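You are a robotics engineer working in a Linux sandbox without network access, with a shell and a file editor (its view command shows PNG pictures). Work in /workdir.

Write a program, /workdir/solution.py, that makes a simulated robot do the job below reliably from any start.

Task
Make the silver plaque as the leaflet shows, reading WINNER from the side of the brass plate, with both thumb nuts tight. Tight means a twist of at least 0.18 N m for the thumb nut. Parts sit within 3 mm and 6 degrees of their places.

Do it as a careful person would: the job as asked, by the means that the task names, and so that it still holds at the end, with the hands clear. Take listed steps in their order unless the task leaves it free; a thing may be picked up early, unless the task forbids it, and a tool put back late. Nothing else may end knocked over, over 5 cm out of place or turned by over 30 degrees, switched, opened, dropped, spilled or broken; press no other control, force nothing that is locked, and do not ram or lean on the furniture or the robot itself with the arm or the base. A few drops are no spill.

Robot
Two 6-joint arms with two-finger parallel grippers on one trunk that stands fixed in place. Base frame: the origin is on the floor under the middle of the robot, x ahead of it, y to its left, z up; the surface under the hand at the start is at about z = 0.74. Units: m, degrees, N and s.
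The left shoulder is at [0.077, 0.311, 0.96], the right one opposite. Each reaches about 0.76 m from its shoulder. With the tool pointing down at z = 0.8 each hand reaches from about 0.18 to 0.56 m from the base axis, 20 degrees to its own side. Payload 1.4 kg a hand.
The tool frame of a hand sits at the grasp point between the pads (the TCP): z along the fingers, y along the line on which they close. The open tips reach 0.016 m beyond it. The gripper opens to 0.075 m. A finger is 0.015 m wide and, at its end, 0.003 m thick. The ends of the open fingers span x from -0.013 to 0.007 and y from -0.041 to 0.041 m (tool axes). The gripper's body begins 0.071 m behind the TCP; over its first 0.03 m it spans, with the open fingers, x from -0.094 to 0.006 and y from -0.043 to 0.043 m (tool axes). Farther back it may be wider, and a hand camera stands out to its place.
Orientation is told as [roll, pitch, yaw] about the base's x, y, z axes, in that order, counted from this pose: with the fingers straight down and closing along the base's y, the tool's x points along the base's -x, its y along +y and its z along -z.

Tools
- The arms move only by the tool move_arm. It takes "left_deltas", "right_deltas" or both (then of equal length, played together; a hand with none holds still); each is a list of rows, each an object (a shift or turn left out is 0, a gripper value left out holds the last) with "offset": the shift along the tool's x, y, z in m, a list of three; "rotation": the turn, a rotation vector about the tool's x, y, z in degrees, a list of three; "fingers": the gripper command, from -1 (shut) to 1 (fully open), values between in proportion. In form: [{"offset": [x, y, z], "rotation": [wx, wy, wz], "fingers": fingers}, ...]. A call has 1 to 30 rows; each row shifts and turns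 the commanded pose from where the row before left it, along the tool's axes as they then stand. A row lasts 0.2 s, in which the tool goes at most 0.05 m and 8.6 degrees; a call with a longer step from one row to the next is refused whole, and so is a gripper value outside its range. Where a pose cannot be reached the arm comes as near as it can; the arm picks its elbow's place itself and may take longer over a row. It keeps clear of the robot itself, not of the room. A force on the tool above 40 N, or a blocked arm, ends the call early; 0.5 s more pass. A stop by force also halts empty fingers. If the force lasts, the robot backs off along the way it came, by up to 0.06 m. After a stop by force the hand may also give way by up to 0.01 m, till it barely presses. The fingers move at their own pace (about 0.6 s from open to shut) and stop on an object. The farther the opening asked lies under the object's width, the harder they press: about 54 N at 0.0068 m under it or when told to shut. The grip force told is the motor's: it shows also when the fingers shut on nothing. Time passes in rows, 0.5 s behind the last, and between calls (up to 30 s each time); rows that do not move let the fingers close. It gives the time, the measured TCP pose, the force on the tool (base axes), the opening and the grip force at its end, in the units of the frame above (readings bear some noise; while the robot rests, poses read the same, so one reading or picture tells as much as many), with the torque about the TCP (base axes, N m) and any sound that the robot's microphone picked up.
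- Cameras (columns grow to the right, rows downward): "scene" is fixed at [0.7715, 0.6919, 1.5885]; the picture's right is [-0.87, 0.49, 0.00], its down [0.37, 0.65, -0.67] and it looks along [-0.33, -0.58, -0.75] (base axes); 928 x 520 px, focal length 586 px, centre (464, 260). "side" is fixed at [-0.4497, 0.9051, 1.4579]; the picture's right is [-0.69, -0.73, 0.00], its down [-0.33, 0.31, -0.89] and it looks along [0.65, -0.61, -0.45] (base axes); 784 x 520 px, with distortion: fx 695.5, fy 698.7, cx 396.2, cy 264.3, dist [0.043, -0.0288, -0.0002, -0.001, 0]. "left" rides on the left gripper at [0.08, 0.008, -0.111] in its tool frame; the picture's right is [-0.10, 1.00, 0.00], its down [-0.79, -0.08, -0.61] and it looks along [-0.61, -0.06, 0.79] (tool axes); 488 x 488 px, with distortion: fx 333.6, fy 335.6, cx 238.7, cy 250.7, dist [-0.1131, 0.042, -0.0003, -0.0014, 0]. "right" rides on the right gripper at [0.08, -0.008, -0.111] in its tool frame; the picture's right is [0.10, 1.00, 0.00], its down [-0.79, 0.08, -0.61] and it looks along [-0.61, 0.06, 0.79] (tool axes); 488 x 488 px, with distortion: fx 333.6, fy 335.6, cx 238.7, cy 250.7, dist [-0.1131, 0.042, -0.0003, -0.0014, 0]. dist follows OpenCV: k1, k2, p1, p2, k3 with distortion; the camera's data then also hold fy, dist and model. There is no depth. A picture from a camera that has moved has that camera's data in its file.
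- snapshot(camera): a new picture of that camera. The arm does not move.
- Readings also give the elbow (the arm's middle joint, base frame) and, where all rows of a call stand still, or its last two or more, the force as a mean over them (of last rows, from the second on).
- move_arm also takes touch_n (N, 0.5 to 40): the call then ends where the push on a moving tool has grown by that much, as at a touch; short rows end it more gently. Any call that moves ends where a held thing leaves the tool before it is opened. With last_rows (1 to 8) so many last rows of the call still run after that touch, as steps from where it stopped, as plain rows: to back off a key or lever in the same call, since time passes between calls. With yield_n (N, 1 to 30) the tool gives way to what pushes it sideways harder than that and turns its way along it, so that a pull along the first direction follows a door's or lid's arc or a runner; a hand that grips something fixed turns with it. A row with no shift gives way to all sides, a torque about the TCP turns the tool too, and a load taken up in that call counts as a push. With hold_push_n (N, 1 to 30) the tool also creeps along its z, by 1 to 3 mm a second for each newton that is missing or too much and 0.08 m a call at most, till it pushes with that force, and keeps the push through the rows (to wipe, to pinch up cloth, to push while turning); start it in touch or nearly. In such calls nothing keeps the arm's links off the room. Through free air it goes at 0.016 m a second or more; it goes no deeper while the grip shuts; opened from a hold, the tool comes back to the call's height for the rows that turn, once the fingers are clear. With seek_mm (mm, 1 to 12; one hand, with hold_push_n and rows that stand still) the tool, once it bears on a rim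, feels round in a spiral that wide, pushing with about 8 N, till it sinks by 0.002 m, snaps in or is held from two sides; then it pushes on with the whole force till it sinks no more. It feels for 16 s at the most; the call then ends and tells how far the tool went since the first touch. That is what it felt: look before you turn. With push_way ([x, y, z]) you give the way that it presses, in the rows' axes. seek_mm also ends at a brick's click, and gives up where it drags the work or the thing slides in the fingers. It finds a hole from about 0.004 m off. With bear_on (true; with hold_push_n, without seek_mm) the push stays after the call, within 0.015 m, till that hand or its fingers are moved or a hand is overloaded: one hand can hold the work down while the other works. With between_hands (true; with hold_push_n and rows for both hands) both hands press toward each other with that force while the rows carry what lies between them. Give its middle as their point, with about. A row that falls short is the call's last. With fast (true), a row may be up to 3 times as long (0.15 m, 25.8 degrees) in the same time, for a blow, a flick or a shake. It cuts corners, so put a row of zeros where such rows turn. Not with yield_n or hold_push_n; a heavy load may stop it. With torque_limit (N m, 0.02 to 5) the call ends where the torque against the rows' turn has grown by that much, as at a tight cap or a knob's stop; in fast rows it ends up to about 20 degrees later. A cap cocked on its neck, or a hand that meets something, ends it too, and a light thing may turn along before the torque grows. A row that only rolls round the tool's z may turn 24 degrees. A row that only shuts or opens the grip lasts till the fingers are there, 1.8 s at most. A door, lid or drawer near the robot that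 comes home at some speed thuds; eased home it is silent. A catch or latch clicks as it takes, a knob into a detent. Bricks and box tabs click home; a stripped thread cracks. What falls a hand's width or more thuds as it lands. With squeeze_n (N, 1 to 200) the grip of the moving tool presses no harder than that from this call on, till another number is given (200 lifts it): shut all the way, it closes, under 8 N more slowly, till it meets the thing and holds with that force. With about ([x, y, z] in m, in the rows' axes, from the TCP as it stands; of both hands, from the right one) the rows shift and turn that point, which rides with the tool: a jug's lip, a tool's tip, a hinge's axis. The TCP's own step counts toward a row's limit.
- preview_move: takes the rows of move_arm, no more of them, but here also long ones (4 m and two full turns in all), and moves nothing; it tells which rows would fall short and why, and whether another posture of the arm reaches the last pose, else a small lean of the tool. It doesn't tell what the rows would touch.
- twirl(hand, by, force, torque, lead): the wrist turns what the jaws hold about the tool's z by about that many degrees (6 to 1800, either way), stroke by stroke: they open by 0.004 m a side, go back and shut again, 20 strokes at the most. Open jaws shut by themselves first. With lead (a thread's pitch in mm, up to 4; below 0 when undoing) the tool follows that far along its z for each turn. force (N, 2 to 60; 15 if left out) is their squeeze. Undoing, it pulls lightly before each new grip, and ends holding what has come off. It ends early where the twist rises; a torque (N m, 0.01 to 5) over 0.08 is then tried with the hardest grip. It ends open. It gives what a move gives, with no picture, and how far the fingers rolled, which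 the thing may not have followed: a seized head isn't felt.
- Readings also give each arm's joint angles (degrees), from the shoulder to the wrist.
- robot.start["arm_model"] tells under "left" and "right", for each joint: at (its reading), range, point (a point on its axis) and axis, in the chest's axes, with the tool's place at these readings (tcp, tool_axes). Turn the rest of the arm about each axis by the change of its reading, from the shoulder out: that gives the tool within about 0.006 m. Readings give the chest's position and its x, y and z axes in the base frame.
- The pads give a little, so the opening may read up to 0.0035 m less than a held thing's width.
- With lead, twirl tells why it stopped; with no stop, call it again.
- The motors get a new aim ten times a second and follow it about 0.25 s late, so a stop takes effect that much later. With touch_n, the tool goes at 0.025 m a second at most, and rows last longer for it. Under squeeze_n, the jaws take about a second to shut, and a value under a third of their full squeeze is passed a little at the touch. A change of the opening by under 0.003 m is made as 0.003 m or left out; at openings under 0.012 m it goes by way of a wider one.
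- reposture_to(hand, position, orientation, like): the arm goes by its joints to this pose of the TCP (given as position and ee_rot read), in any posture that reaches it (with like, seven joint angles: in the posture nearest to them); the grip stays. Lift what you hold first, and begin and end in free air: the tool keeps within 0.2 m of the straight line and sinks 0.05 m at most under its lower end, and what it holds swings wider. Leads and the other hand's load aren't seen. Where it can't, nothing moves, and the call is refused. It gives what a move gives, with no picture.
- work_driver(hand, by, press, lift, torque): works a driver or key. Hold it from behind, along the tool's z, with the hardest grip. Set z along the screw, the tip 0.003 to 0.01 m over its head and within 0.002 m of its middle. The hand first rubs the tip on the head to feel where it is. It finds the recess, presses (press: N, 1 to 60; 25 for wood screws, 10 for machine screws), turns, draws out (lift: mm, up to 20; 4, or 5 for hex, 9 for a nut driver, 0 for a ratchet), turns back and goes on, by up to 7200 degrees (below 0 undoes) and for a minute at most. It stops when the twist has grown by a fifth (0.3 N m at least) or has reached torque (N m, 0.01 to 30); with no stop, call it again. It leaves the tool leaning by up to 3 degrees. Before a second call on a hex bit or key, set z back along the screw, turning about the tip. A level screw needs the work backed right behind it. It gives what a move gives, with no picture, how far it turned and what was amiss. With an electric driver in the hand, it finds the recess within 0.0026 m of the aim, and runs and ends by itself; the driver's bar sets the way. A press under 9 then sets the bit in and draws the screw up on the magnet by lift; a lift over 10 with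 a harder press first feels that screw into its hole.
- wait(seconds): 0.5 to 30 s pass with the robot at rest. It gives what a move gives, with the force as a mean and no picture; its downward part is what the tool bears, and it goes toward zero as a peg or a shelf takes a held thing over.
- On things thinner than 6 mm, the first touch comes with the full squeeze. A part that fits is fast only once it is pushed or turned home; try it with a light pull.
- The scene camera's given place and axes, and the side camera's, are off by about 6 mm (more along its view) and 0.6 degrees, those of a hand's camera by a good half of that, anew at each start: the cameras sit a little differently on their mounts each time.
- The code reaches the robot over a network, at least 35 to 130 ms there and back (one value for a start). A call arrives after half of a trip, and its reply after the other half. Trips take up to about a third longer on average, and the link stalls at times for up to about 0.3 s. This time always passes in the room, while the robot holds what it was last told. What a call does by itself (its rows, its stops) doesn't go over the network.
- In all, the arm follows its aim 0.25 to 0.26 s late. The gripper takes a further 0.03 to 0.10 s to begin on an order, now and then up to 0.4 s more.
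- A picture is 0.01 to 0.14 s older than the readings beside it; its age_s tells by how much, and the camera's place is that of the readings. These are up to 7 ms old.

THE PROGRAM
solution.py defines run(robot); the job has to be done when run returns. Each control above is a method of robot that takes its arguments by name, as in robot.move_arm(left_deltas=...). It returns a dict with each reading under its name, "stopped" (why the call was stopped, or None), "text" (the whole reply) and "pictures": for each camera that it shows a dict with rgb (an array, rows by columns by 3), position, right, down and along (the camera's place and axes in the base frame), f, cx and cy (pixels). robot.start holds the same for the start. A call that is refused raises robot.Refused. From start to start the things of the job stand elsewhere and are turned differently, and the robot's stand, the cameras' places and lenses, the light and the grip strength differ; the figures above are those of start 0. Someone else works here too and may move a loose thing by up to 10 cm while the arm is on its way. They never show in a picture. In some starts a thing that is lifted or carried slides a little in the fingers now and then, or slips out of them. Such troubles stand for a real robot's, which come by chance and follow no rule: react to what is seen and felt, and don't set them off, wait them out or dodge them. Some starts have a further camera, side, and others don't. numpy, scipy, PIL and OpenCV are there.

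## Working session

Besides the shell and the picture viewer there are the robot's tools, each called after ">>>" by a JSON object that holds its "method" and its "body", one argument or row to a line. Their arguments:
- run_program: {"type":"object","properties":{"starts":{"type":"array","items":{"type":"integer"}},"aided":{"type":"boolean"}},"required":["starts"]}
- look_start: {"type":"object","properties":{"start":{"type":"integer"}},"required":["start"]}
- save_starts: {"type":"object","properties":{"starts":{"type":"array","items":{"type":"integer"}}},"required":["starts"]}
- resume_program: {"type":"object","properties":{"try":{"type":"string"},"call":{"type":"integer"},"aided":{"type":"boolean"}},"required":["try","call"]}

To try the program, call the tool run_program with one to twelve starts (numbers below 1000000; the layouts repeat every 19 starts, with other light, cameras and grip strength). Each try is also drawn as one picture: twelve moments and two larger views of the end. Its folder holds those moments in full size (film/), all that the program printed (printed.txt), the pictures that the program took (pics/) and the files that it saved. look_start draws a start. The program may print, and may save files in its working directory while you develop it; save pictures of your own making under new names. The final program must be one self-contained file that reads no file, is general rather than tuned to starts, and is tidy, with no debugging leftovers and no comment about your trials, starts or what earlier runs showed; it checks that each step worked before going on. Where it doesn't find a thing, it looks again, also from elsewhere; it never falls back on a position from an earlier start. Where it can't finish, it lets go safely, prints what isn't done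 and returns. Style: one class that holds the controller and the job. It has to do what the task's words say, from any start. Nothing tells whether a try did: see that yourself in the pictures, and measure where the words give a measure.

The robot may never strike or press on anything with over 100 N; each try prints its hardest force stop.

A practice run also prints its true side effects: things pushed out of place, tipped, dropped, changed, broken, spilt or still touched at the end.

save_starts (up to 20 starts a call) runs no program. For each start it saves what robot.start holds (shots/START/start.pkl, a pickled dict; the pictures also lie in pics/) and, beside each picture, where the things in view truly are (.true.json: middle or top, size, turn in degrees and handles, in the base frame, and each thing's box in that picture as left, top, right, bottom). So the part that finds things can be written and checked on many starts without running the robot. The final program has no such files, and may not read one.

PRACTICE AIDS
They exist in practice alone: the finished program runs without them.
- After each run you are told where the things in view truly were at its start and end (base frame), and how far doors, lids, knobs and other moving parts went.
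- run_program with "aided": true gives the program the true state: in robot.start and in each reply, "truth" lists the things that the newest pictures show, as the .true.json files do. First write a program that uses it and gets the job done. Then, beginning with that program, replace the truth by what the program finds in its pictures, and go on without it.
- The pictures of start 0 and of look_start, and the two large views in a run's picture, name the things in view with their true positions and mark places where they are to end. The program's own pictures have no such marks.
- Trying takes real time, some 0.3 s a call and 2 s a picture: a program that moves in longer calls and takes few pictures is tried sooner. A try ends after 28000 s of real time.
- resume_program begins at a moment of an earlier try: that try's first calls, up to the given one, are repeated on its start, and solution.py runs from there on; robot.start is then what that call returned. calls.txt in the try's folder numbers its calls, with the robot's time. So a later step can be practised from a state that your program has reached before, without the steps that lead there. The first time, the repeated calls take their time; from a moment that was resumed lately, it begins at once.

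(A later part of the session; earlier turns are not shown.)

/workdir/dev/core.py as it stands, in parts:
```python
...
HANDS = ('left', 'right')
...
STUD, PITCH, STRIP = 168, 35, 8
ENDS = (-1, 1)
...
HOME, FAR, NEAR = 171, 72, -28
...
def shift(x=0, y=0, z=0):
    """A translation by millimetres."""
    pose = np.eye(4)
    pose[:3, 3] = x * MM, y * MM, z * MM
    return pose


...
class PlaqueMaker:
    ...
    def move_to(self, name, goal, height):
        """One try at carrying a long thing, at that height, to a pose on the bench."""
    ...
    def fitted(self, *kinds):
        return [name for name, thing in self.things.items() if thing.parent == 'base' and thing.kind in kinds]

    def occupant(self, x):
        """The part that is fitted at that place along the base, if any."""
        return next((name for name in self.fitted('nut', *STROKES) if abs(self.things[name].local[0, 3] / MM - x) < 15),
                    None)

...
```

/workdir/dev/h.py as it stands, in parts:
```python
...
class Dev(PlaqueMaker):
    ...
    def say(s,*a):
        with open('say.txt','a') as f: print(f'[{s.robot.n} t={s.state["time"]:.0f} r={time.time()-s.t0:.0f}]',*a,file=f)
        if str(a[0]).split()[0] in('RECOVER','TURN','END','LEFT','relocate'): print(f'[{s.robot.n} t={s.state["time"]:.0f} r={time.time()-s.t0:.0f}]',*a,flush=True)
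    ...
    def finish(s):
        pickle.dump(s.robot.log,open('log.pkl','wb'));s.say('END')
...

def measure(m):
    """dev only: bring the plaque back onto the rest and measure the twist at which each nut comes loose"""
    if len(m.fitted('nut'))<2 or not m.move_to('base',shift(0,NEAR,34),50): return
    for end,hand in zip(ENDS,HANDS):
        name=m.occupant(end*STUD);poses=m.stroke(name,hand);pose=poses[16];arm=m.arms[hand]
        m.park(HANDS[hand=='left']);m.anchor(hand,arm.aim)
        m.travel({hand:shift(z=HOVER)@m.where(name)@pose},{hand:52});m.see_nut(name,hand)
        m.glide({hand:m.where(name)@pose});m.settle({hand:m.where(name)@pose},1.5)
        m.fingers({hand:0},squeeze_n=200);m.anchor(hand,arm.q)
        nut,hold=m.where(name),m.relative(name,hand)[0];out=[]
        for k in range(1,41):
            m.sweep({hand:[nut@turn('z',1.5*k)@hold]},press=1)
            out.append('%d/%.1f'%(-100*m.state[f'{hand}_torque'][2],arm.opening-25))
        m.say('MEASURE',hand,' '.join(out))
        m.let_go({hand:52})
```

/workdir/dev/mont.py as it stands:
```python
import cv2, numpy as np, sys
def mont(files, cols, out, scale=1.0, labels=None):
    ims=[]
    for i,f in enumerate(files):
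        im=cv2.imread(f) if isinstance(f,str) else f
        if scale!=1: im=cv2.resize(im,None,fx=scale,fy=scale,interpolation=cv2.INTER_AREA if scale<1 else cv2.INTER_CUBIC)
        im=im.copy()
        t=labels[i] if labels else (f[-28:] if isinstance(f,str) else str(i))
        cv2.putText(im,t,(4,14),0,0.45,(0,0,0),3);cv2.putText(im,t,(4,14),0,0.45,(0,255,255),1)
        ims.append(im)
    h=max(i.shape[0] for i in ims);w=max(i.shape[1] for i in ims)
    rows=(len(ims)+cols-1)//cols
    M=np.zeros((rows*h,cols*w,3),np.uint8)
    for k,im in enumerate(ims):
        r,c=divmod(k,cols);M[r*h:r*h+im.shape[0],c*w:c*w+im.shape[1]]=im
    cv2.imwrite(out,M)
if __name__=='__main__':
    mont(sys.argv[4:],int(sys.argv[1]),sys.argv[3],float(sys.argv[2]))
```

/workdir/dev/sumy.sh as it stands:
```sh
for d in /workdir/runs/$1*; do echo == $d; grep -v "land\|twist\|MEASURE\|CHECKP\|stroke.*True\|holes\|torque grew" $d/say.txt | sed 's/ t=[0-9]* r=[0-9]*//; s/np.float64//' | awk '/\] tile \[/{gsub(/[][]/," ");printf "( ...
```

>>> {"method": "run_program", "body": {
  "starts": [179,115,113,128]
}}

```text
start 179: the program ran to its end; ended at 1349 s after 732 calls; force stops 0; side effects: none; picture: runs/030_start179/film.png
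truly, at the start (base frame, m): backing strip middle [0.558, 0.015, 0.765], turned -90.0 degrees; window strip middle [0.47, 0.015, 0.765], turned -90.0 degrees; star tile middle [0.744, -0.245, 0.759], turned -58.0 degrees; letter w tile middle [0.47, 0.265, 0.759], turned 0.0 degrees; letter i tile middle [0.429, -0.287, 0.759], turned -65.0 degrees; letter n tile middle [0.505, 0.35, 0.759], turned -167.0 degrees; letter n tile middle [0.517, -0.215, 0.759], turned -176.0 degrees; letter e tile middle [0.759, 0.266, 0.759], turned 117.0 degrees; letter r tile middle [0.559, 0.322, 0.759], turned 58.0 degrees; star tile middle [0.544, -0.332, 0.759], turned 115.0 degrees; thumb nut middle [0.684, 0.39, 0.752], turned 173.0 degrees; thumb nut middle [0.491, -0.337, 0.76], turned 86.0 degrees; strip rest middle [0.515, 0.015, 0.755], turned -90.0 degrees; letter l tile middle [0.54, 0.265, 0.759], turned -90.0 degrees; letter t tile middle [0.47, -0.235, 0.759], turned -180.0 degrees; plaque base middle [0.672, 0.015, 0.775], turned -90.0 degrees
truly, at the end (base frame, m): backing strip middle [0.681, 0.019, 0.777], turned -91.0 degrees; window strip middle [0.681, 0.019, 0.785], turned -91.0 degrees; star tile middle [0.682, 0.141, 0.791], turned -91.0 degrees; letter w tile middle [0.682, 0.106, 0.791], turned -91.0 degrees; letter i tile middle [0.681, 0.071, 0.791], turned -91.0 degrees; letter n tile middle [0.681, 0.001, 0.791], turned 89.0 degrees; letter n tile middle [0.681, 0.036, 0.791], turned -91.0 degrees; letter e tile middle [0.68, -0.034, 0.791], turned -91.0 degrees; letter r tile middle [0.679, -0.069, 0.791], turned -91.0 degrees; star tile middle [0.679, -0.104, 0.791], turned -91.0 degrees; thumb nut middle [0.684, 0.188, 0.8], turned 167.0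 degrees; thumb nut middle [0.679, -0.148, 0.8], turned 82.0 degrees; letter t tile middle [0.47, -0.235, 0.759], turned -180.0 degrees; letter l tile middle [0.54, 0.265, 0.759], turned -90.0 degrees
The plaque is finished.
[732 t=1349 r=2244] END

start 115: the program ran to its end; ended at 1153 s after 616 calls; force stops 0; side effects: none; picture: runs/030_start115/film.png
truly, at the start (base frame, m): backing strip middle [0.508, -0.035, 0.765], turned -90.0 degrees; window strip middle [0.42, -0.035, 0.765], turned -90.0 degrees; star tile middle [0.64, -0.273, 0.759], turned -141.0 degrees; letter w tile middle [0.42, 0.215, 0.759], turned 0.0 degrees; letter i tile middle [0.373, -0.268, 0.759], turned -90.0 degrees; letter n tile middle [0.709, 0.241, 0.759], turned 61.0 degrees; letter n tile middle [0.553, -0.303, 0.759], turned -49.0 degrees; letter e tile middle [0.484, 0.293, 0.759], turned -57.0 degrees; letter r tile middle [0.608, 0.309, 0.759], turned 21.0 degrees; star tile middle [0.581, -0.366, 0.759], turned -83.0 degrees; thumb nut middle [0.396, 0.272, 0.76], turned -161.0 degrees; thumb nut middle [0.363, -0.35, 0.76], turned -66.0 degrees; letter t tile middle [0.42, -0.285, 0.759], turned 180.0 degrees; strip rest middle [0.465, -0.035, 0.755], turned -90.0 degrees; letter l tile middle [0.49, 0.215, 0.759], turned -90.0 degrees; plaque base middle [0.622, -0.035, 0.775], turned -90.0 degrees
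truly, at the end (base frame, m): backing strip middle [0.632, -0.035, 0.777], turned -90.0 degrees; window strip middle [0.633, -0.035, 0.785], turned -90.0 degrees; star tile middle [0.632, 0.088, 0.791], turned 90.0 degrees; letter w tile middle [0.632, 0.053, 0.791], turned -90.0 degrees; letter i tile middle [0.632, 0.018, 0.791], turned -90.0 degrees; letter n tile middle [0.632, -0.052, 0.791], turned -90.0 degrees; letter n tile middle [0.632, -0.018, 0.791], turned 90.0 degrees; letter e tile middle [0.632, -0.087, 0.791], turned -90.0 degrees; letter r tile middle [0.632, -0.122, 0.791], turned -90.0 degrees; star tile middle [0.632, -0.157, 0.791], turned -90.0 degrees; thumb nut middle [0.632, 0.134, 0.8], turned -145.0 degrees; thumb nut middle [0.633, -0.202, 0.8], turned 77.0 degrees; letter t tile middle [0.42, -0.285, 0.759], turned 180.0 degrees; letter l tile middle [0.49, 0.215, 0.759], turned -90.0 degrees; towel middle [0.684, 0.49, 0.764], its own corners [[0.639, 0.615, 0.741], [0.74, 0.508, 0.741], [0.569, 0.408, 0.745], [0.71, 0.599, 0.767]], 16% lying open
The plaque is finished.
[616 t=1153 r=1930] END

start 113: the program ran to its end; ended at 1182 s after 623 calls; force stops 0; side effects: none; picture: runs/030_start113/film.png
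truly, at the start (base frame, m): backing strip middle [0.458, -0.035, 0.765], turned -90.0 degrees; window strip middle [0.37, -0.035, 0.765], turned -90.0 degrees; star tile middle [0.552, -0.302, 0.759], turned 65.0 degrees; letter w tile middle [0.37, 0.215, 0.759], turned 0.0 degrees; letter i tile middle [0.419, -0.373, 0.759], turned 87.0 degrees; letter n tile middle [0.484, 0.31, 0.759], turned 158.0 degrees; letter n tile middle [0.44, -0.285, 0.759], turned -90.0 degrees; letter e tile middle [0.726, 0.318, 0.759], turned -170.0 degrees; letter r tile middle [0.665, 0.28, 0.759], turned 40.0 degrees; star tile middle [0.643, -0.352, 0.759], turned -51.0 degrees; thumb nut middle [0.56, 0.315, 0.76], turned 150.0 degrees; thumb nut middle [0.486, -0.378, 0.76], turned 161.0 degrees; letter t tile middle [0.37, -0.285, 0.759], turned -180.0 degrees; letter l tile middle [0.44, 0.215, 0.759], turned -90.0 degrees; towel middle [0.634, 0.49, 0.764], its own corners [[0.589, 0.615, 0.741], [0.69, 0.508, 0.741], [0.519, 0.408, 0.745], [0.66, 0.599, 0.767]], 16% lying open
truly, at the end (base frame, m): backing strip middle [0.581, -0.033, 0.777], turned -91.0 degrees; window strip middle [0.581, -0.035, 0.785], turned -91.0 degrees; star tile middle [0.584, 0.088, 0.791], turned 89.0 degrees; letter w tile middle [0.583, 0.053, 0.791], turned -91.0 degrees; letter i tile middle [0.582, 0.017, 0.791], turned -91.0 degrees; letter n tile middle [0.581, -0.052, 0.791], turned 89.0 degrees; letter n tile middle [0.581, -0.018, 0.791], turned -91.0 degrees; letter e tile middle [0.58, -0.087, 0.791], turned -91.0 degrees; letter r tile middle [0.579, -0.122, 0.791], turned -91.0 degrees; star tile middle [0.578, -0.157, 0.791], turned -91.0 degrees; thumb nut middle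 [0.585, 0.134, 0.8], turned 4.0 degrees; thumb nut middle [0.578, -0.202, 0.8], turned 15.0 degrees; letter t tile middle [0.37, -0.285, 0.759], turned -180.0 degrees; letter l tile middle [0.44, 0.215, 0.759], turned -90.0 degrees; towel middle [0.634, 0.49, 0.764], its own corners [[0.589, 0.615, 0.741], [0.69, 0.508, 0.741], [0.519, 0.408, 0.745], [0.66, 0.599, 0.767]], 16% lying open
The plaque is finished.
[623 t=1182 r=2074] END

start 128: the program ran to its end; ended at 1264 s after 721 calls; force stops 0; side effects: none; picture: runs/030_start128/film.png
truly, at the start (base frame, m): backing strip middle [0.508, 0.065, 0.765], turned -90.0 degrees; window strip middle [0.42, 0.065, 0.765], turned -90.0 degrees; star tile middle [0.548, -0.161, 0.759], turned -170.0 degrees; letter w tile middle [0.42, 0.315, 0.759], turned 0.0 degrees; letter i tile middle [0.366, -0.215, 0.759], turned 86.0 degrees; letter n tile middle [0.594, 0.409, 0.759], turned 46.0 degrees; letter n tile middle [0.717, -0.194, 0.759], turned 121.0 degrees; letter e tile middle [0.605, 0.353, 0.759], turned -43.0 degrees; letter r tile middle [0.423, 0.424, 0.759], turned -22.0 degrees; star tile middle [0.379, -0.28, 0.759], turned 160.0 degrees; thumb nut middle [0.728, 0.387, 0.76], turned -31.0 degrees; thumb nut middle [0.461, -0.276, 0.76], turned -97.0 degrees; letter t tile middle [0.42, -0.185, 0.759], turned 180.0 degrees; strip rest middle [0.465, 0.065, 0.755], turned -90.0 degrees; letter l tile middle [0.49, 0.315, 0.759], turned -90.0 degrees; plaque base middle [0.622, 0.065, 0.775], turned -90.0 degrees
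truly, at the end (base frame, m): backing strip middle [0.634, 0.065, 0.777], turned -91.0 degrees; window strip middle [0.634, 0.065, 0.785], turned -91.0 degrees; star tile middle [0.635, 0.187, 0.791], turned -91.0 degrees; letter w tile middle [0.635, 0.152, 0.791], turned -91.0 degrees; letter i tile middle [0.634, 0.117, 0.791], turned 89.0 degrees; letter n tile middle [0.633, 0.083, 0.791], turned -91.0 degrees; letter n tile middle [0.633, 0.047, 0.791], turned 89.0 degrees; letter e tile middle [0.632, 0.013, 0.791], turned -91.0 degrees; letter r tile middle [0.632, -0.022, 0.791], turned -91.0 degrees; star tile middle [0.631, -0.058, 0.791], turned -91.0 degrees; thumb nut middle [0.637, 0.233, 0.8], turned 172.0 degrees; thumb nut middle [0.63, -0.103, 0.8], turned 99.0 degrees; letter l tile middle [0.49, 0.315, 0.759], turned -90.0 degrees; letter t tile middle [0.42, -0.185, 0.759], turned 180.0 degrees; strip rest middle [0.465, 0.064, 0.755], turned -90.0 degrees
[507 t=885 r=1659] RECOVER N 4 left 29.0
[521 t=918 r=1690] relocate base 8 2
The plaque is finished.
[721 t=1264 r=2081] END
```

```bash
cd /workdir; for d in runs/030*; do echo == $d; grep "twist" $d/say.txt | awk '{printf "%s/%s ",$5,$9}'; echo; grep "stroke" $d/say.txt | sed 's/.*base//' | sed -n '1p;11p;12p;$p' | tr '\n' ' '; echo; done; sh dev/sumy.sh 030 | grep -v "^\[[0-9]*\] search" | cut -c1-170
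```

```text
== runs/030_start113
-0.04/2.9 -0.10/6.5 0.14/8.0 0.12/10.7 0.26/13.7 0.24/15.5 0.19/16.5 0.15/18.2 0.25/21.1 0.20/22.6 0.28/23.9 0.19/25.5 0.19/27.1 0.24/28.6 0.22/30.0 0.21/31.4 0.23/32.8 0.19/34.3 0.14/36.0 0.26/38.7 0.22/39.9 0.22/41.5 0.21/43.1 0.25/44.5 0.23/46.2 0.20/47.4 0.21/48.9 0.23/50.3 0.31/52.0 0.27/53.4 0.22/54.9 0.23/56.4 0.25/58.2 0.29/59.3 0.22/61.0 0.26/62.5 0.27/64.1 0.34/65.2 0.28/66.6 0.24/68.2 0.23/69.8 0.31/71.1 0.25/72.6 0.27/74.0 0.33/75.4 0.29/77.0 0.31/78.5 0.30/1.1 0.36/2.1 0.30/4.1 0.24/5.9 0.24/7.2 0.21/9.2 0.22/10.8 0.18/12.4 0.15/13.6 0.05/17.3 -0.07/20.8 0.13/23.2 0.25/24.8 0.30/25.9 0.33/27.0 0.35/28.2 0.46/29.7 0.36/31.0 0.40/32.6 0.41/34.1 0.48/35.4 0.37/0.8 0.49/1.9 
 [ -0.3 -27.3  -0.3]  [  0.1 -30.    0. ]  [ -0.4 -29.8   0. ]  [ -2.3 -35.8  -1.9] 
== runs/030_start115
0.19/1.9 0.22/3.0 0.25/4.5 0.22/5.5 0.23/7.4 0.23/8.9 0.24/10.6 0.22/12.2 0.28/13.1 0.24/14.6 0.25/16.4 0.22/17.5 0.29/19.3 0.21/20.4 0.30/22.3 0.25/23.3 0.26/25.1 0.29/26.3 0.31/27.3 0.31/29.1 0.27/30.3 0.39/31.8 0.34/33.6 0.32/34.9 0.32/36.2 0.42/37.9 0.33/39.1 0.38/40.5 0.36/42.1 0.33/43.6 0.38/45.2 0.41/46.4 0.49/48.1 0.18/1.7 0.19/3.9 0.13/5.2 0.01/8.6 -0.07/12.6 0.07/14.9 0.31/16.2 0.35/17.7 0.47/18.9 0.57/20.1 
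 [  1.7 -28.3   0. ]  [  2.8 -32.1   2.3]  [  3.4 -30.8   1.8]  [  7.4 -27.3   2.3] 
== runs/030_start128
0.15/2.0 0.19/5.1 0.17/6.6 0.19/8.1 0.23/9.2 0.18/10.9 0.20/12.4 0.18/13.4 0.18/15.1 0.17/16.7 0.23/18.0 0.17/19.2 0.22/21.1 0.23/22.5 0.21/24.1 0.21/25.4 0.23/27.0 0.21/28.1 0.26/29.4 0.20/31.5 0.26/32.6 0.31/33.8 0.24/35.5 0.19/36.9 0.22/38.7 0.29/40.1 0.31/41.4 0.32/43.0 0.21/44.3 0.23/46.2 0.25/47.8 0.23/48.7 0.34/50.3 0.26/51.6 0.36/53.4 0.28/54.7 0.28/56.5 0.28/57.6 0.30/59.2 0.31/60.5 0.26/62.2 0.29/63.4 0.32/64.9 0.27/66.7 0.29/68.0 0.32/69.3 0.41/71.0 0.35/72.7 0.31/74.0 0.31/75.5 0.31/76.7 0.35/78.1 0.29/0.9 0.41/2.1 0.42/3.4 0.49/4.4 
 [ -1.6 -29.1   0.3]  [ -1.1 -30.5   0.6]  [ -1.8 -30.4   0. ]  [  2.4 -35.9  -1. ] 
== runs/030_start179
0.01/3.0 0.01/6.1 0.12/8.6 0.16/11.0 0.18/12.3 0.17/13.8 0.14/15.2 0.12/18.5 0.18/21.6 0.11/23.0 0.22/25.7 0.20/27.5 0.20/28.7 0.22/30.3 0.20/31.6 0.17/33.1 0.18/34.5 0.26/36.0 0.19/37.6 0.19/39.2 0.19/40.6 0.21/42.1 0.23/43.9 0.21/44.9 0.20/46.7 0.12/48.2 0.22/50.9 0.21/52.3 0.20/53.8 0.27/55.2 0.28/56.7 0.24/58.3 0.23/60.1 0.21/61.2 0.22/62.8 0.25/64.3 0.24/65.7 0.24/67.3 0.25/68.7 0.28/70.1 0.24/71.6 0.26/73.3 0.25/74.5 0.26/76.0 0.32/77.4 0.30/79.0 0.31/1.1 0.34/2.5 0.42/3.9 0.33/5.5 0.46/6.6 0.39/8.4 -0.07/3.3 0.05/5.9 0.24/7.9 0.37/8.8 0.38/10.0 0.39/11.3 0.42/12.5 0.42/13.9 
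 [  1.7 -29.8   0.1]  [  2.8 -33.5   2. ]  [  2.3 -33.5   1.4]  [  3.6 -34.5   0.8] 
== /workdir/runs/030_start113
[39] ['W 1', 'L 2', 'N 3', 'nut 4', 'R 5', 'E 6', 'I 7', 'T 8', 'N 9', 'nut 10', 'star 11', 'star 12']
[57] moved backing [-0.8 -0.2 0.2 0.6 0.1 0. ]
[74] moved base [-1.2 -3.5 1.5 -0.2 -0.1 -0.3]
[98] seated [-0.3 -0.2 -0.7 -0.3 -0.7 -0.8]
[117] unseen in hand {'base'}
[124] seated [1.2 0.5 7.6 1.2 0.2 7.9]
[143] moved base [-0.2 0. -0.6 -2.5 -0.1 0.3]
[143] fetch nut 4 [558.2 326.6 763.1] tilt 0 ('left', True, 0.2, (44.0))
[156] nut [0.4 0. 7.9]
[307] fetch nut 10 [ 479.6 -366.1 763.3] tilt 1 ('right', True, 0.0, (44.0))
[321] nut [ 1.2 1.1 12.9]
[325] nut [ 2.5 1.2 12.9]
[329] nut [ 0.4 -0.7 12.7]
[333] nut [-0.4 -0.6 13.1]
[337] nut [-0.5 1.2 8.4]
[414] fetch W 1 [367.5 227.4 758.9] tilt 0 ('left', True, 1.0, (47.0))
(1.2 -0.7 -1.3) in
[431] fetch I 7 [ 413. -360.5 759.2] tilt 0 ('right', True, 1.3, (47.0))
(-0. -0.5 1.3) in
[449] fetch N 9 [ 434.6 -272.8 759.1] tilt 0 ('right', True, 1.0, (47.0))
(-0.7 -0.6 0.3) in
[466] fetch N 3 [482.2 321.9 759.1] tilt 1 ('left', True, 1.7, (47.0))
(1. -0.8 -0.6) in
[483] fetch E 6 [724.2 328.7 758.5] tilt 1 ('left', False, 7.1, (47.0))
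[491] unseen in hand {'base'}
[496] fetch E 6 [ 481.4 -126.5 758.3] tilt 1 ('right', True, 1.2, (47.0))
(-0.6 -0.7 1.1) in
[513] fetch R 5 [663.3 290.8 758.8] tilt 0 ('left', False, 6.8, (47.0))
[523] unseen in hand {'base'}
[528] fetch R 5 [ 478.4 -100.1 758.4] tilt 1 ('right', True, 1.0, (47.0))
(-0.7 -0.7 2.7) in
[545] fetch star 11 [ 546.4 -290.5 758.8] tilt 0 ('right', True, 3.5, (47.0))
(0.6 0.7 -0.6) in
[561] fetch star 12 [ 637.4 -341. 758.6] tilt 0 ('right', False, 6.2, (43.0))
[570] unseen in hand {'base'}
[575] fetch star 12 [ 478.6 -258.1 758.3] tilt 1 ('right', True, 0.9, (47.0))
(0.6 0.8 0.4) in
[595] review set()
[617] moved base [-0. -5.3 -0.5 -0.1 0. -1.4]
[622] review set()
[623] END
== /workdir/runs/030_start115
[39] ['L 1', 'W 2', 'E 3', 'R 4', 'nut 5', 'N 6', 'T 7', 'I 8', 'star 9', 'N 10', 'star 11', 'nut 12']
[60] moved backing [-0.3 1.2 0.2 0.5 0. 0.1]
[77] moved base [-0.6 -0.7 -0.7 1.2 -0. -0.4]
[102] seated [-0.6 -0.6 -0.6 -0.6 -0.6 -1. ]
[128] seated [-0.8 0.4 7.5 -0.8 0. 8. ]
[146] moved base [ 0.6 -0.1 -0.8 -1.3 -0.1 0. ]
[146] fetch nut 5 [371.2 292. 768.5] tilt 1 ('left', True, 0.0, (44.0))
[161] nut [-1.8 1.6 12.8]
[164] nut [-0.9 0.2 8.1]
[280] fetch nut 12 [ 381.9 -329.3 763.1] tilt 8 ('right', True, 0.0, (44.0))
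[293] nut [-0.2 -0.5 8.4]
[386] fetch W 2 [399. 238. 759.4] tilt 0 ('left', True, 1.2, (47.0))
(0.8 -0.5 -0.8) in
[405] fetch I 8 [ 386.8 -246.9 758.9] tilt 0 ('right', True, 2.6, (47.0))
(1.4 0.7 -1.5) in
[426] fetch N 10 [ 569.3 -268.7 758.8] tilt 0 ('right', True, 2.2, (47.0))
(-1.7 -0.5 1.) in
[444] fetch N 6 [684.2 284.8 758.8] tilt 1 ('left', False, 8.4, (43.0))
[453] unseen in hand {'N 6'}
[458] fetch N 6 [535.2 -54.2 758.2] tilt 3 ('right', True, 2.5, (47.0))
(-1.7 -0.4 1.5) in
[476] fetch E 3 [456.6 320.1 759. ] tilt 1 ('left', False, 7.2, (47.0))
[487] unseen in hand {'E 3'}
[492] fetch E 3 [533.6 -55.3 758.4] tilt 1 ('right', True, 1.7, (47.0))
(-1.1 -0.9 2.) in
[509] fetch R 4 [578.7 345. 758.9] tilt 1 ('left', False, 7.1, (47.0))
[518] unseen in hand {'R 4'}
[523] fetch R 4 [532.8 -53.5 758.5] tilt 1 ('right', True, 1.7, (47.0))
(-1.2 -0.8 2.3) in
[540] fetch star 11 [ 654. -232.2 758.4] tilt 0 ('right', False, 6.4, (47.0))
[548] unseen in hand {'base'}
[553] fetch star 11 [360.6 243.4 759. ] tilt 0 ('left', True, 1.0, (47.0))
(-0.5 0.6 1.6) in
[571] fetch star 9 [ 601.8 -329.6 758.7] tilt 0 ('right', True, 2.0, (47.0))
(1.4 0.9 2.) in
[592] review set()
[612] moved base [-1.7 -4.4 -0.3 -0.4 -0. 0.2]
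[615] review set()
[616] END
== /workdir/runs/030_start128
[39] ['R 1', 'L 2', 'W 3', 'N 4', 'E 6', 'nut 7', 'I 8', 'star 9', 'T 10', 'star 11', 'nut 12', 'N 13']
[55] moved backing [-0.1 1.1 -0.6 0.1 -0.2 0.1]
[73] moved base [ 1.7 -5.4 -0.8 1.5 0.2 0.7]
[99] seated [-0.2 -0.3 -0.9 -0.2 -0.4 -1.1]
[124] seated [0. 0. 8.2 0. 0.5 7.1]
[142] moved base [-0.1 -0.3 0.3 -0. 0. 0.3]
[142] fetch nut 7 [701.7 427.2 763. ] tilt 0 ('left', False, 5.9, (44.0))
[153] unseen in hand {'base'}
[158] fetch nut 7 [458.9 430.7 763.6] tilt 0 ('left', True, 0.0, (44.0))
[170] nut [ 0.2 -0.3 7.5]
[309] fetch nut 12 [ 466.3 -247.4 763.7] tilt 1 ('right', True, 0.1, (44.0))
[324] nut [-1.3 1.3 12.8]
[328] nut [-0.7 2.2 12.8]
[331] nut [-0.2 -0.9 8. ]
[419] fetch W 3 [397.5 341. 759.2] tilt 0 ('left', True, 0.9, (47.0))
(0.9 -0.9 0.) in
[436] fetch I 8 [ 368.8 -190.8 759.4] tilt 1 ('left', False, 6.4, (47.0))
[455] fetch I 8 [409.4 325. 759.2] tilt 1 ('left', True, 1.1, (47.0))
(-0.9 0.8 -1.3) in
[472] fetch N 4 [567.3 443.3 758.8] tilt 0 ('left', True, 4.8, (47.0))
(0.4 -1.4 5.6) (1.1 1.8 6.6) (1.6 2. 6.4) (1.6 1.8 6.3) (1.9 1.9 6.1) [507] RECOVER N 4 left 29.0
[521] relocate base 8 2
[521] fetch N 14 [565.8 440.6 758.9] tilt 1 ('left', True, 4.9, (42.0))
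(-2. 0.9 -0.4) in
[561] moved base [-0.4 0.9 0.2 0.2 0.1 -0.6]
[561] fetch N 13 [ 717.6 -153.3 758.9] tilt 0 ('right', False, 9.4, (43.0))
[570] unseen in hand {'base'}
[575] fetch N 13 [364.6 351.9 758.9] tilt 1 ('left', True, 1.1, (47.0))
(0.9 -0.9 -1.6) in
[595] fetch E 6 [580.9 388.1 758.8] tilt 0 ('left', True, 5.2, (47.0))
(-1.8 -0.4 6.4) (1.5 -0.9 -1.5) in
[618] fetch R 1 [395.7 450.5 759.2] tilt 0 ('left', True, 2.3, (47.0))
(1.1 -0.7 -1.3) in
[637] fetch star 11 [ 548. -128.4 759. ] tilt 1 ('right', False, 7.0, (47.0))
[651] fetch star 11 [522.6 95.3 758.7] tilt 0 ('left', True, 1.7, (47.0))
(1.5 -1.1 -0.8) in
[672] fetch star 9 [ 384.7 -254.7 759.3] tilt 0 ('right', True, 1.2, (47.0))
(0.4 0.7 1.8) in
[695] review set()
[717] moved base [-1. -2.9 -0.2 -0.2 -0. -1. ]
[720] review set()
[721] END
== /workdir/runs/030_start179
[39] ['N 1', 'L 2', 'W 3', 'R 5', 'nut 6', 'E 7', 'I 8', 'T 9', 'N 10', 'star 11', 'nut 12', 'star 13']
[57] moved backing [-0.1 -1.7 -0.5 -0.3 -0.1 -0. ]
[79] moved base [-0.3 -3.4 -0.5 0.7 -0. 0.1]
[103] seated [-0.9 0.7 0.1 -0.9 -0.5 0.2]
[142] seated [ 0.5 -0.2 8.7 0.5 0.4 7.3]
[162] moved base [ 0.1 -0.7 0.5 -0.1 -0.1 0. ]
[162] fetch nut 6 [685.7 392.5 754.3] tilt 65 ('left', False, 14.7, (32.0))
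[171] unseen in hand {'base'}
[176] fetch nut 6 [444.6 353.9 763. ] tilt 91 ('left', False, 5.5, (44.0))
[191] fetch nut 6 [435.6 328.7 766.7] tilt 1 ('left', True, 0.2, (44.0))
[205] nut [ 0.1 1.3 12.8]
[209] nut [ 1.1 1.2 12.9]
[212] nut [-0.5 -0.8 8.2]
[352] fetch nut 12 [ 488.7 -335.8 763.7] tilt 0 ('right', True, 0.2, (44.0))
[365] nut [ 0.7 -2.5 13.5]
[369] nut [ 1.3 -0.2 8.6]
[457] fetch W 3 [472.3 266. 759.3] tilt 0 ('left', True, 1.7, (47.0))
(1.2 -0.8 0.7) in
[475] fetch I 8 [ 427.8 -285.1 759.4] tilt 0 ('right', False, 8.4, (43.0))
[485] unseen in hand {'base'}
[490] fetch I 8 [435. 275.4 760.3] tilt 4 ('left', True, 2.2, (47.0))
(0.9 -0. -0.1) in
[509] fetch N 10 [ 516.3 -213.9 759.3] tilt 0 ('right', True, 8.0, (38.0))
(-0.8 -0.5 1.) in
[527] fetch N 1 [508.1 350.7 759.1] tilt 0 ('left', True, 5.9, (47.0))
[537] unseen in hand {'N 1'}
(-1.4 0.3 8.4) (-0.2 0.7 -0.3) in
[550] fetch E 7 [761.6 265.4 759. ] tilt 1 ('left', False, 21.7, (56.5))
[560] unseen in hand {'base'}
[565] fetch E 7 [434.7 277.8 759.3] tilt 1 ('right', False, 8.3, (43.0))
[578] unseen in hand {'base'}
[583] fetch E 7 [ 482.6 -321.9 759.4] tilt 0 ('right', True, 2.3, (47.0))
(-1.3 -0.7 -0.3) in
[600] fetch R 5 [561.8 322.4 759.1] tilt 1 ('left', False, 12.0, (43.0))
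[614] fetch R 5 [433.8 276.6 759.3] tilt 0 ('right', False, 7.6, (43.0))
[627] unseen in hand {'base'}
[632] fetch R 5 [ 481.1 -295.2 759.1] tilt 0 ('right', True, 1.7, (47.0))
(-0.5 -0.4 0.1) in
[649] fetch star 11 [ 743.7 -245.8 758.9] tilt 0 ('right', False, 9.4, (43.0))
[657] unseen in hand {'base'}
[662] fetch star 11 [435.4 274.4 760.2] tilt 6 ('left', True, 1.3, (47.0))
(-1.2 -0. -0.3) in
[680] fetch star 13 [ 543. -331.6 758.9] tilt 0 ('right', True, 1.6, (47.0))
(1.3 0.6 1.1) in
[701] review set()
[726] moved base [-2.8 -5.6 0.3 -0. -0. -1. ]
[731] review set()
[732] END
```

```bash
cd /workdir; grep "twist\|stroke\|STOPPED" runs/030_start115/say.txt | sed -n 8,52p | cut -c1-150 | sed 's/ r=[0-9]*//'; for d in runs/02[1-9]*; do echo -n "$d: "; grep "twist\|CHECKPOINT tight" $d/say.txt | awk '/CHECK/{printf "| ";next}{printf "%d ",$5*100}'; echo; done | cut -c1-250
```

```text
[223 t=405] stroke 28 29 [-0.3  0.8 -0.  -2.2  0.6 26.9] True nut [-168.2   -0.8   18.4] base [  2.9 -31.    1.9]
[229 t=422] stroke 28 29 [-0.3  0.7  0.1 -1.8  1.  25.4] True nut [-168.2   -0.9   17.6] base [  2.5 -31.6   2. ]
[235 t=439] stroke 28 29 [-0.2  0.8 -0.2 -1.6  0.7 27. ] True nut [-168.2   -0.9   16.9] base [  2.8 -32.1   2.1]
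[238 t=442] STOPPED stopped in row 18 (left hand): the torque grew by the amount asked; the commanded pose is now the measured one
[242 t=452] stroke 16 29 [ 0.1 -0.1  1.8 -0.1 -0.1 25.4] True nut [-168.2   -0.9   16.6] base [  2.8 -32.1   2.3]
[245 t=455]    twist 0.19 wind 1.4 turned 1.9 [-5.1, 0.6, 0.6] 26.7 56.0
[246 t=456]    twist 0.22 wind 2.0 turned 3.0 [-2.2, 1.6, 0.6] 26.7 56.2
[247 t=457]    twist 0.25 wind 1.9 turned 4.5 [-3.7, 1.8, 1.5] 26.7 56.4
[248 t=458]    twist 0.22 wind 2.3 turned 5.5 [-3.3, 0.5, 0.7] 26.7 56.0
[249 t=458]    twist 0.23 wind 2.1 turned 7.4 [-2.3, 0.6, 0.3] 26.7 55.5
[250 t=459]    twist 0.23 wind 1.9 turned 8.9 [-0.8, -1.4, 0.5] 26.7 55.7
[251 t=460]    twist 0.24 wind 1.7 turned 10.6 [-3.0, 0.8, 1.0] 26.7 56.4
[252 t=461]    twist 0.22 wind 1.4 turned 12.2 [-4.7, 1.1, 1.0] 26.7 55.8
[253 t=462]    twist 0.28 wind 2.3 turned 13.1 [4.2, -2.3, 0.4] 26.7 55.9
[254 t=462]    twist 0.24 wind 2.2 turned 14.6 [-2.8, 0.4, 2.5] 26.7 56.0
[255 t=463]    twist 0.25 wind 2.0 turned 16.4 [-3.9, 1.0, 0.5] 26.7 55.4
[256 t=464]    twist 0.22 wind 2.4 turned 17.5 [-2.4, 0.9, 1.2] 26.7 56.3
[257 t=465]    twist 0.29 wind 2.1 turned 19.3 [-4.0, 1.3, 2.1] 26.7 56.0
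[258 t=466]    twist 0.21 wind 2.4 turned 20.4 [-2.7, 0.1, 1.9] 26.7 55.7
[259 t=466]    twist 0.30 wind 2.0 turned 22.3 [-2.5, 0.6, 0.8] 26.7 55.8
[260 t=467]    twist 0.25 wind 2.5 turned 23.3 [-2.8, 0.1, 1.5] 26.7 55.8
[261 t=468]    twist 0.26 wind 2.2 turned 25.1 [-2.7, 0.8, 1.0] 26.7 56.2
[262 t=469]    twist 0.29 wind 2.5 turned 26.3 [2.8, -0.8, 1.4] 26.7 55.8
[263 t=470]    twist 0.31 wind 3.0 turned 27.3 [-1.1, 0.8, 1.0] 26.7 55.9
[264 t=470]    twist 0.31 wind 2.7 turned 29.1 [-2.5, 1.6, 0.8] 26.7 56.0
[265 t=471]    twist 0.27 wind 2.9 turned 30.3 [1.0, -0.5, -0.6] 26.7 56.0
[266 t=472]    twist 0.39 wind 3.0 turned 31.8 [-1.8, -0.1, 2.1] 26.7 56.1
[267 t=473]    twist 0.34 wind 2.7 turned 33.6 [2.6, -0.3, 1.2] 26.7 56.3
[268 t=474]    twist 0.32 wind 2.8 turned 34.9 [-2.8, 1.7, 2.7] 26.7 55.7
[269 t=474]    twist 0.32 wind 3.0 turned 36.2 [-2.0, 0.2, 1.0] 26.7 55.8
[270 t=475]    twist 0.42 wind 2.8 turned 37.9 [-4.6, 0.7, 0.1] 26.7 55.7
[271 t=476]    twist 0.33 wind 3.1 turned 39.1 [-1.7, 0.9, 1.5] 26.7 55.7
[272 t=477]    twist 0.38 wind 3.1 turned 40.5 [-0.6, 0.1, 2.5] 26.7 56.3
[273 t=477]    twist 0.36 wind 3.0 turned 42.1 [-0.6, 0.4, -0.5] 26.7 55.8
[274 t=478]    twist 0.33 wind 3.0 turned 43.6 [-0.9, 0.7, 1.5] 26.7 56.0
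[275 t=479]    twist 0.38 wind 2.8 turned 45.2 [-2.8, 0.2, 1.9] 26.7 56.3
[276 t=480]    twist 0.41 wind 3.2 turned 46.4 [-0.5, -0.4, 0.4] 26.7 55.8
[277 t=481]    twist 0.49 wind 2.9 turned 48.1 [-6.2, 2.9, 2.1] 26.7 55.7
[313 t=555] stroke 28 29 [ 0.8  0.7 -1.6  0.1  4.4 25.4] True nut [167.7   0.5  23.8] base [  3.4 -30.8   1.8]
[318 t=569] stroke 28 29 [ 1.   0.9 -0.7 -0.3  2.8 27. ] True nut [167.6   0.5  23. ] base [  4.2 -30.9   1.6]
[323 t=584] stroke 28 29 [ 1.   0.7  0.7  0.6  2.4 27. ] True nut [167.6   0.5  22.2] base [  4.9 -30.1   1.6]
[328 t=601] stroke 28 29 [ 1.   0.8 -0.9  0.2  2.4 25.6] True nut [167.6   0.5  21.6] base [  5.4 -29.7   1.6]
[335 t=615] stroke 28 29 [ 1.1  1.1 -0.3  0.1  0.8 27. ] True nut [167.6   0.6  20.8] base [  5.7 -29.1   1.7]
[342 t=632] stroke 28 29 [ 0.7  0.5  1.3 -0.5  4.2 25.4] True nut [167.7   0.6  20.3] base [  5.9 -29.3   1.9]
[347 t=647] stroke 28 29 [ 0.6  0.4  0.1 -0.1  3.7 27. ] True nut [167.7   0.6  19.6] base [  6.1 -29.4   2. ]
runs/021_start21: 13 27 31 35 38 48 | -1 -13 5 16 21 35 48 | 
runs/021_start26: -3 -13 4 5 17 28 26 28 30 38 36 36 44 | -7 0 19 19 25 28 25 31 38 41 34 47 | 
runs/022_start100: 
runs/022_start101: 
runs/023_start102: 21 25 19 14 16 21 14 12 1 14 28 36 33 38 30 18 23 22 | 5 9 23 26 28 33 31 38 42 44 | 
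runs/023_start103: 18 20 27 28 30 35 35 46 | -16 -13 -6 10 20 19 36 30 38 48 | 
runs/023_start104: 17 24 20 19 5 9 6 23 26 33 39 38 31 34 28 28 27 | 28 35 26 27 34 31 35 35 33 40 33 34 41 28 31 26 25 20 | 
runs/023_start105: 13 23 36 32 28 46 | 5 2 -3 -4 6 7 2 -5 -8 -4 6 7 4 -4 -10 17 11 4 1 -5 20 12 12 9 6 18 19 13 10 12 25 26 19 25 12 15 12 20 28 23 26 22 15 14 9 33 26 24 23 24 21 12 9 21 22 26 27 26 23 18 13 11 6 22 27 28 25 23 18 21 18 10 8 25 33 3
runs/023_start106: 
runs/023_start107: 14 18 26 28 31 33 35 38 42 45 | 26 35 40 44 | 
runs/024_start14: 
runs/024_start8: 
runs/025_start6: 
runs/026_start112: | | 
runs/026_start122: 40 31 38 34 34 44 44 45 | | 
runs/027_start122: 
runs/028_start118: 28 28 32 34 45 | 32 33 35 38 51 | 
runs/028_start124: 27 26 39 43 49 | 7 8 9 7 2 7 8 3 8 9 9 4 9 4 6 7 8 9 7 4 11 10 6 12 6 6 8 | 
runs/028_start131: 5 27 28 35 35 48 | 33 32 40 51 | 
runs/028_start141: 25 32 43 39 33 45 | 1 25 27 30 39 39 40 41 44 47 | 
runs/029_start109: 3 16 23 28 41 32 42 35 34 37 43 33 32 48 | 27 30 33 33 42 43 46 | 
runs/029_start117: 37 31 35 31 48 | 35 32 46 | 
runs/029_start143: 2 25 32 39 41 39 40 42 41 35 37 34 39 34 47 | 2 34 31 34 40 31 48 | 
runs/029_start160: 19 24 14 -2 5 19 24 37 36 39 42 36 42 37 43 36 36 44 36 43 45 | | grep: runs/022_start100/say.txt: No such file or directory
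grep: runs/022_start101/say.txt: No such file or directory
```

```bash
cd /workdir; cat > tmp/t62.py <<'E'
import sys;sys.path.insert(0,'dev')
from off import *
run=sys.argv[1];a,b=int(sys.argv[2]),int(sys.argv[3])
L=pickle.load(open(f'runs/{run}/log.pkl','rb'))
for l in L:
    if a<=l['n']<=b and 'left_position' in l['r'] and (l['n']<a+22 or l['n']%6==0):
        r=l['r'];print(l['n'],l['kind'][:6],[k[0] for k in l['kw'] if 'deltas' in k],'L',np.round(np.array(r['left_position'])*1e3,1),r['left_contact_force'],'R',np.round(np.array(r['right_position'])*1e3,1),r['right_contact_force'],r['right_torque'],r['right_gripper_width'],r['right_finger_force'])
E
python tmp/t62.py 030_start115 165 280 | cut -c1-200; ls runs/030_start115/ck*
```

```text
165 move_a ['l'] L [435.  123.2 833.2] [0.7, -1.3, -0.2] R [ 238.  -461.6  951.3] [0.2, 0.2, -0.7] [-0.04, 0.06, 0.03] 0.0251 0.1
166 move_a ['l'] L [434.4 122.8 832.6] [2.5, -0.4, 0.5] R [ 238.  -461.6  951.3] [0.7, -0.8, 0.8] [0.0, -0.03, 0.01] 0.0251 0.0
167 move_a ['l'] L [433.5 122.7 864.3] [-0.5, 0.4, -0.8] R [ 237.9 -461.6  951.3] [0.9, -1.2, 0.3] [-0.01, -0.03, 0.03] 0.0251 0.1
168 move_a ['l'] L [305.3 442.9 953. ] [2.1, 0.8, 0.8] R [ 237.8 -461.5  951.2] [0.4, -0.4, -0.7] [0.04, -0.05, 0.04] 0.0251 0.1
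169 repost [] L [305.3 442.9 952.9] [2.8, 0.8, 0.1] R [ 237.6 -461.4  951.3] [0.9, -0.1, -0.3] [-0.06, 0.01, 0.02] 0.0251 0.1
170 move_a ['r'] L [305.1 442.9 952.9] [1.8, 0.5, 0.7] R [ 435.7 -206.7  847.9] [-2.7, -0.9, 0.9] [0.02, 0.03, -0.02] 0.0251 0.0
172 move_a ['r'] L [305.  442.9 952.9] [2.2, -0.6, 1.5] R [ 436.3 -208.8  815.5] [0.6, -0.2, 0.5] [-0.01, 0.03, -0.01] 0.0251 0.1
173 move_a ['r'] L [304.9 442.9 952.9] [1.8, 0.5, 0.3] R [ 437.1 -209.1  815.3] [-1.3, -0.3, 2.0] [0.1, -0.06, 0.02] 0.0074 14.0
174 repost [] L [304.8 442.9 952.9] [2.4, 0.3, -0.2] R [ 437.1 -209.1  815.3] [-0.9, -0.2, 1.7] [0.08, -0.03, 0.02] 0.0074 14.4
175 move_a ['l'] L [437.5 121.6 861.8] [-4.6, 2.2, 0.6] R [ 437.3 -209.2  815.4] [-1.0, 0.4, 1.0] [0.04, -0.03, 0.0] 0.0074 14.2
177 move_a ['l'] L [434.6 122.5 829.5] [1.9, 0.4, 1.1] R [ 437.3 -209.2  815.3] [-0.9, -0.4, 1.7] [0.06, -0.11, 0.0] 0.0074 13.7
178 move_a ['l'] L [435.  123.3 827.2] [2.9, -0.7, 0.8] R [ 437.4 -209.2  815.3] [-0.5, 1.0, 1.5] [0.03, -0.02, 0.05] 0.0074 13.9
179 move_a ['l'] L [436.9 123.9 827.3] [5.1, -2.4, -1.6] R [ 437.6 -209.2  815.3] [-0.4, -0.5, 2.8] [0.1, -0.11, 0.1] 0.0074 14.3
180 move_a ['l'] L [436.8 123.8 827.1] [2.4, -2.1, -1.8] R [ 437.6 -209.2  815.3] [-0.8, -0.3, 1.9] [0.05, -0.03, 0.02] 0.0074 14.4
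181 move_a ['l'] L [436.2 123.4 831.9] [4.9, -1.1, -1.5] R [ 437.5 -209.4  815.1] [-0.4, -0.1, 3.0] [0.12, -0.1, 0.03] 0.0074 14.5
183 move_a ['l'] L [433.8 122.3 832. ] [3.7, 0.9, -0.2] R [ 437.5 -209.4  815.1] [-1.3, 0.0, 1.6] [0.03, -0.04, 0.01] 0.0074 14.1
184 move_a ['l'] L [434. 122. 832.] [2.1, 0.4, -0.3] R [ 437.5 -209.4  815.1] [-0.9, -0.3, 2.1] [0.1, -0.03, 0.01] 0.0074 14.9
185 move_a ['l'] L [435.4 124.3 830.9] [2.9, -1.2, 1.9] R [ 437.9 -209.5  815.1] [-0.2, 0.6, 1.9] [0.04, -0.11, 0.03] 0.0074 14.1
186 move_a ['l'] L [435.2 124.4 830.7] [0.3, 0.4, -0.4] R [ 437.9 -209.5  815.1] [-1.2, 0.4, 2.8] [0.08, -0.06, 0.01] 0.0074 14.5
192 move_a ['l'] L [433.5 123.3 829.8] [1.7, -1.1, -0.5] R [ 438.2 -209.9  815.2] [-0.8, -0.3, 2.3] [0.05, -0.04, 0.05] 0.0074 14.4
198 move_a ['l'] L [432.5 123.3 830.7] [5.2, -1.4, -0.6] R [ 438.4 -209.9  815.2] [0.4, -0.1, 2.5] [0.08, -0.05, 0.01] 0.0074 13.6
204 move_a ['l'] L [432.3 122.4 829.3] [4.0, -1.1, -0.3] R [ 438.5 -210.1  815.2] [0.3, -0.2, 2.4] [0.07, -0.04, 0.0] 0.0074 14.6
210 move_a ['l'] L [430.9 122.2 827.8] [2.7, -0.2, -1.0] R [ 438.7 -210.2  815.2] [0.0, 0.5, 1.8] [0.14, -0.08, 0.0] 0.0074 14.2
216 move_a ['l'] L [429.2 121.8 827.2] [5.2, -1.7, -0.7] R [ 438.7 -210.2  815.2] [-0.2, 1.5, 2.5] [0.01, 0.01, -0.03] 0.0074 14.0
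222 move_a ['l'] L [427.7 121.7 825.7] [4.4, -1.6, -0.4] R [ 438.8 -210.2  815.3] [0.2, -0.8, 1.8] [0.15, -0.05, 0.05] 0.0074 14.6
228 move_a ['l'] L [425.3 122.4 825.4] [3.4, -0.4, -0.8] R [ 438.9 -210.3  815.3] [0.1, 0.2, 1.7] [0.05, -0.02, 0.03] 0.0074 14.2
234 move_a ['l'] L [424.7 122.  825.1] [3.0, -0.5, 0.6] R [ 438.9 -210.3  815.3] [0.7, -0.1, 2.0] [0.11, -0.04, -0.03] 0.0074 14.2
240 move_a ['l'] L [420.6 125.7 821.8] [-0.6, -0.2, 0.0] R [ 439.  -210.1  815.5] [-0.1, 0.1, 0.3] [0.01, -0.05, 0.01] 0.0074 14.5
246 move_a ['l'] L [423.3 121.5 822.7] [-2.2, 1.6, 0.6] R [ 439.  -210.1  815.5] [-0.9, 0.0, -0.5] [-0.02, -0.08, 0.04] 0.0074 14.3
252 move_a ['l'] L [425.3 123.5 822.5] [-4.7, 1.1, 1.0] R [ 438.7 -210.2  815.6] [0.2, 1.0, 0.2] [-0.01, -0.08, 0.01] 0.0074 14.7
258 move_a ['l'] L [424.8 123.4 822.4] [-2.7, 0.1, 1.9] R [ 438.5 -210.2  815.6] [-0.8, 0.3, 0.6] [0.03, -0.08, 0.02] 0.0074 14.3
264 move_a ['l'] L [423.7 122.  821.9] [-2.5, 1.6, 0.8] R [ 438.4 -210.1  815.6] [-0.5, 0.4, 0.9] [0.04, -0.08, 0.03] 0.0074 14.2
270 move_a ['l'] L [424.1 122.7 821.8] [-4.6, 0.7, 0.1] R [ 438.2 -210.1  815.6] [-0.6, 0.0, -0.2] [0.02, -0.11, 0.04] 0.0074 14.3
276 move_a ['l'] L [424.4 123.5 821.9] [-0.5, -0.4, 0.4] R [ 438.  -209.9  815.6] [-0.9, 0.5, 1.2] [0.02, -0.16, 0.03] 0.0074 14.8
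runs/030_start115/ck_102.pkl
runs/030_start115/ck_128.pkl
runs/030_start115/ck_146.pkl
runs/030_start115/ck_17.pkl
runs/030_start115/ck_280.pkl
runs/030_start115/ck_386.pkl
runs/030_start115/ck_39.pkl
runs/030_start115/ck_405.pkl
runs/030_start115/ck_426.pkl
runs/030_start115/ck_444.pkl
runs/030_start115/ck_476.pkl
runs/030_start115/ck_509.pkl
runs/030_start115/ck_540.pkl
runs/030_start115/ck_571.pkl
runs/030_start115/ck_588.pkl
runs/030_start115/ck_592.pkl
runs/030_start115/ck_60.pkl
runs/030_start115/ck_612.pkl
runs/030_start115/ck_615.pkl
runs/030_start115/ck_77.pkl
```

```bash
cd /workdir; python - <<'E'
s=open('dev/h.py').read()
s=s.replace("""def measure(m):""","def measure(m,carry=True,hands=HANDS,steps=40):").replace("if len(m.fitted('nut'))<2 or not m.move_to('base',shift(0,NEAR,34),50): return","if carry and (len(m.fitted('nut'))<2 or not m.move_to('base',shift(0,NEAR,34),50)): return")
s=s.replace("    for end,hand in zip(ENDS,HANDS):\n        name=m.occupant(end*STUD)","    for end,hand in zip(ENDS,HANDS):\n        if hand not in hands: continue\n        name=m.occupant(end*STUD)").replace("range(1,41)","range(1,steps+1)")
s=s.replace("m.say('MEASURE',hand,' '.join(out))","m.say('MEASURE',hand,' '.join(out));print('MEASURE',hand,' '.join(out))")
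open('dev/h.py','w').write(s)
E
cat > solution.py <<'E'
import sys; sys.path.insert(0,'/workdir/dev')
from h import *
def run(robot):
    m=Dev(robot,2000,resume='/workdir/runs/030_start115/ck_386.pkl')
    measure(m,False,steps=50)
    m.finish()
E
sed -n 385,388p runs/030_start115/calls.txt | cut -c1-150
```

```text
385 720.1 s move_arm
386 721.7 s move_arm
387 726.0 s move_arm
388 726.8 s reposture_to
```

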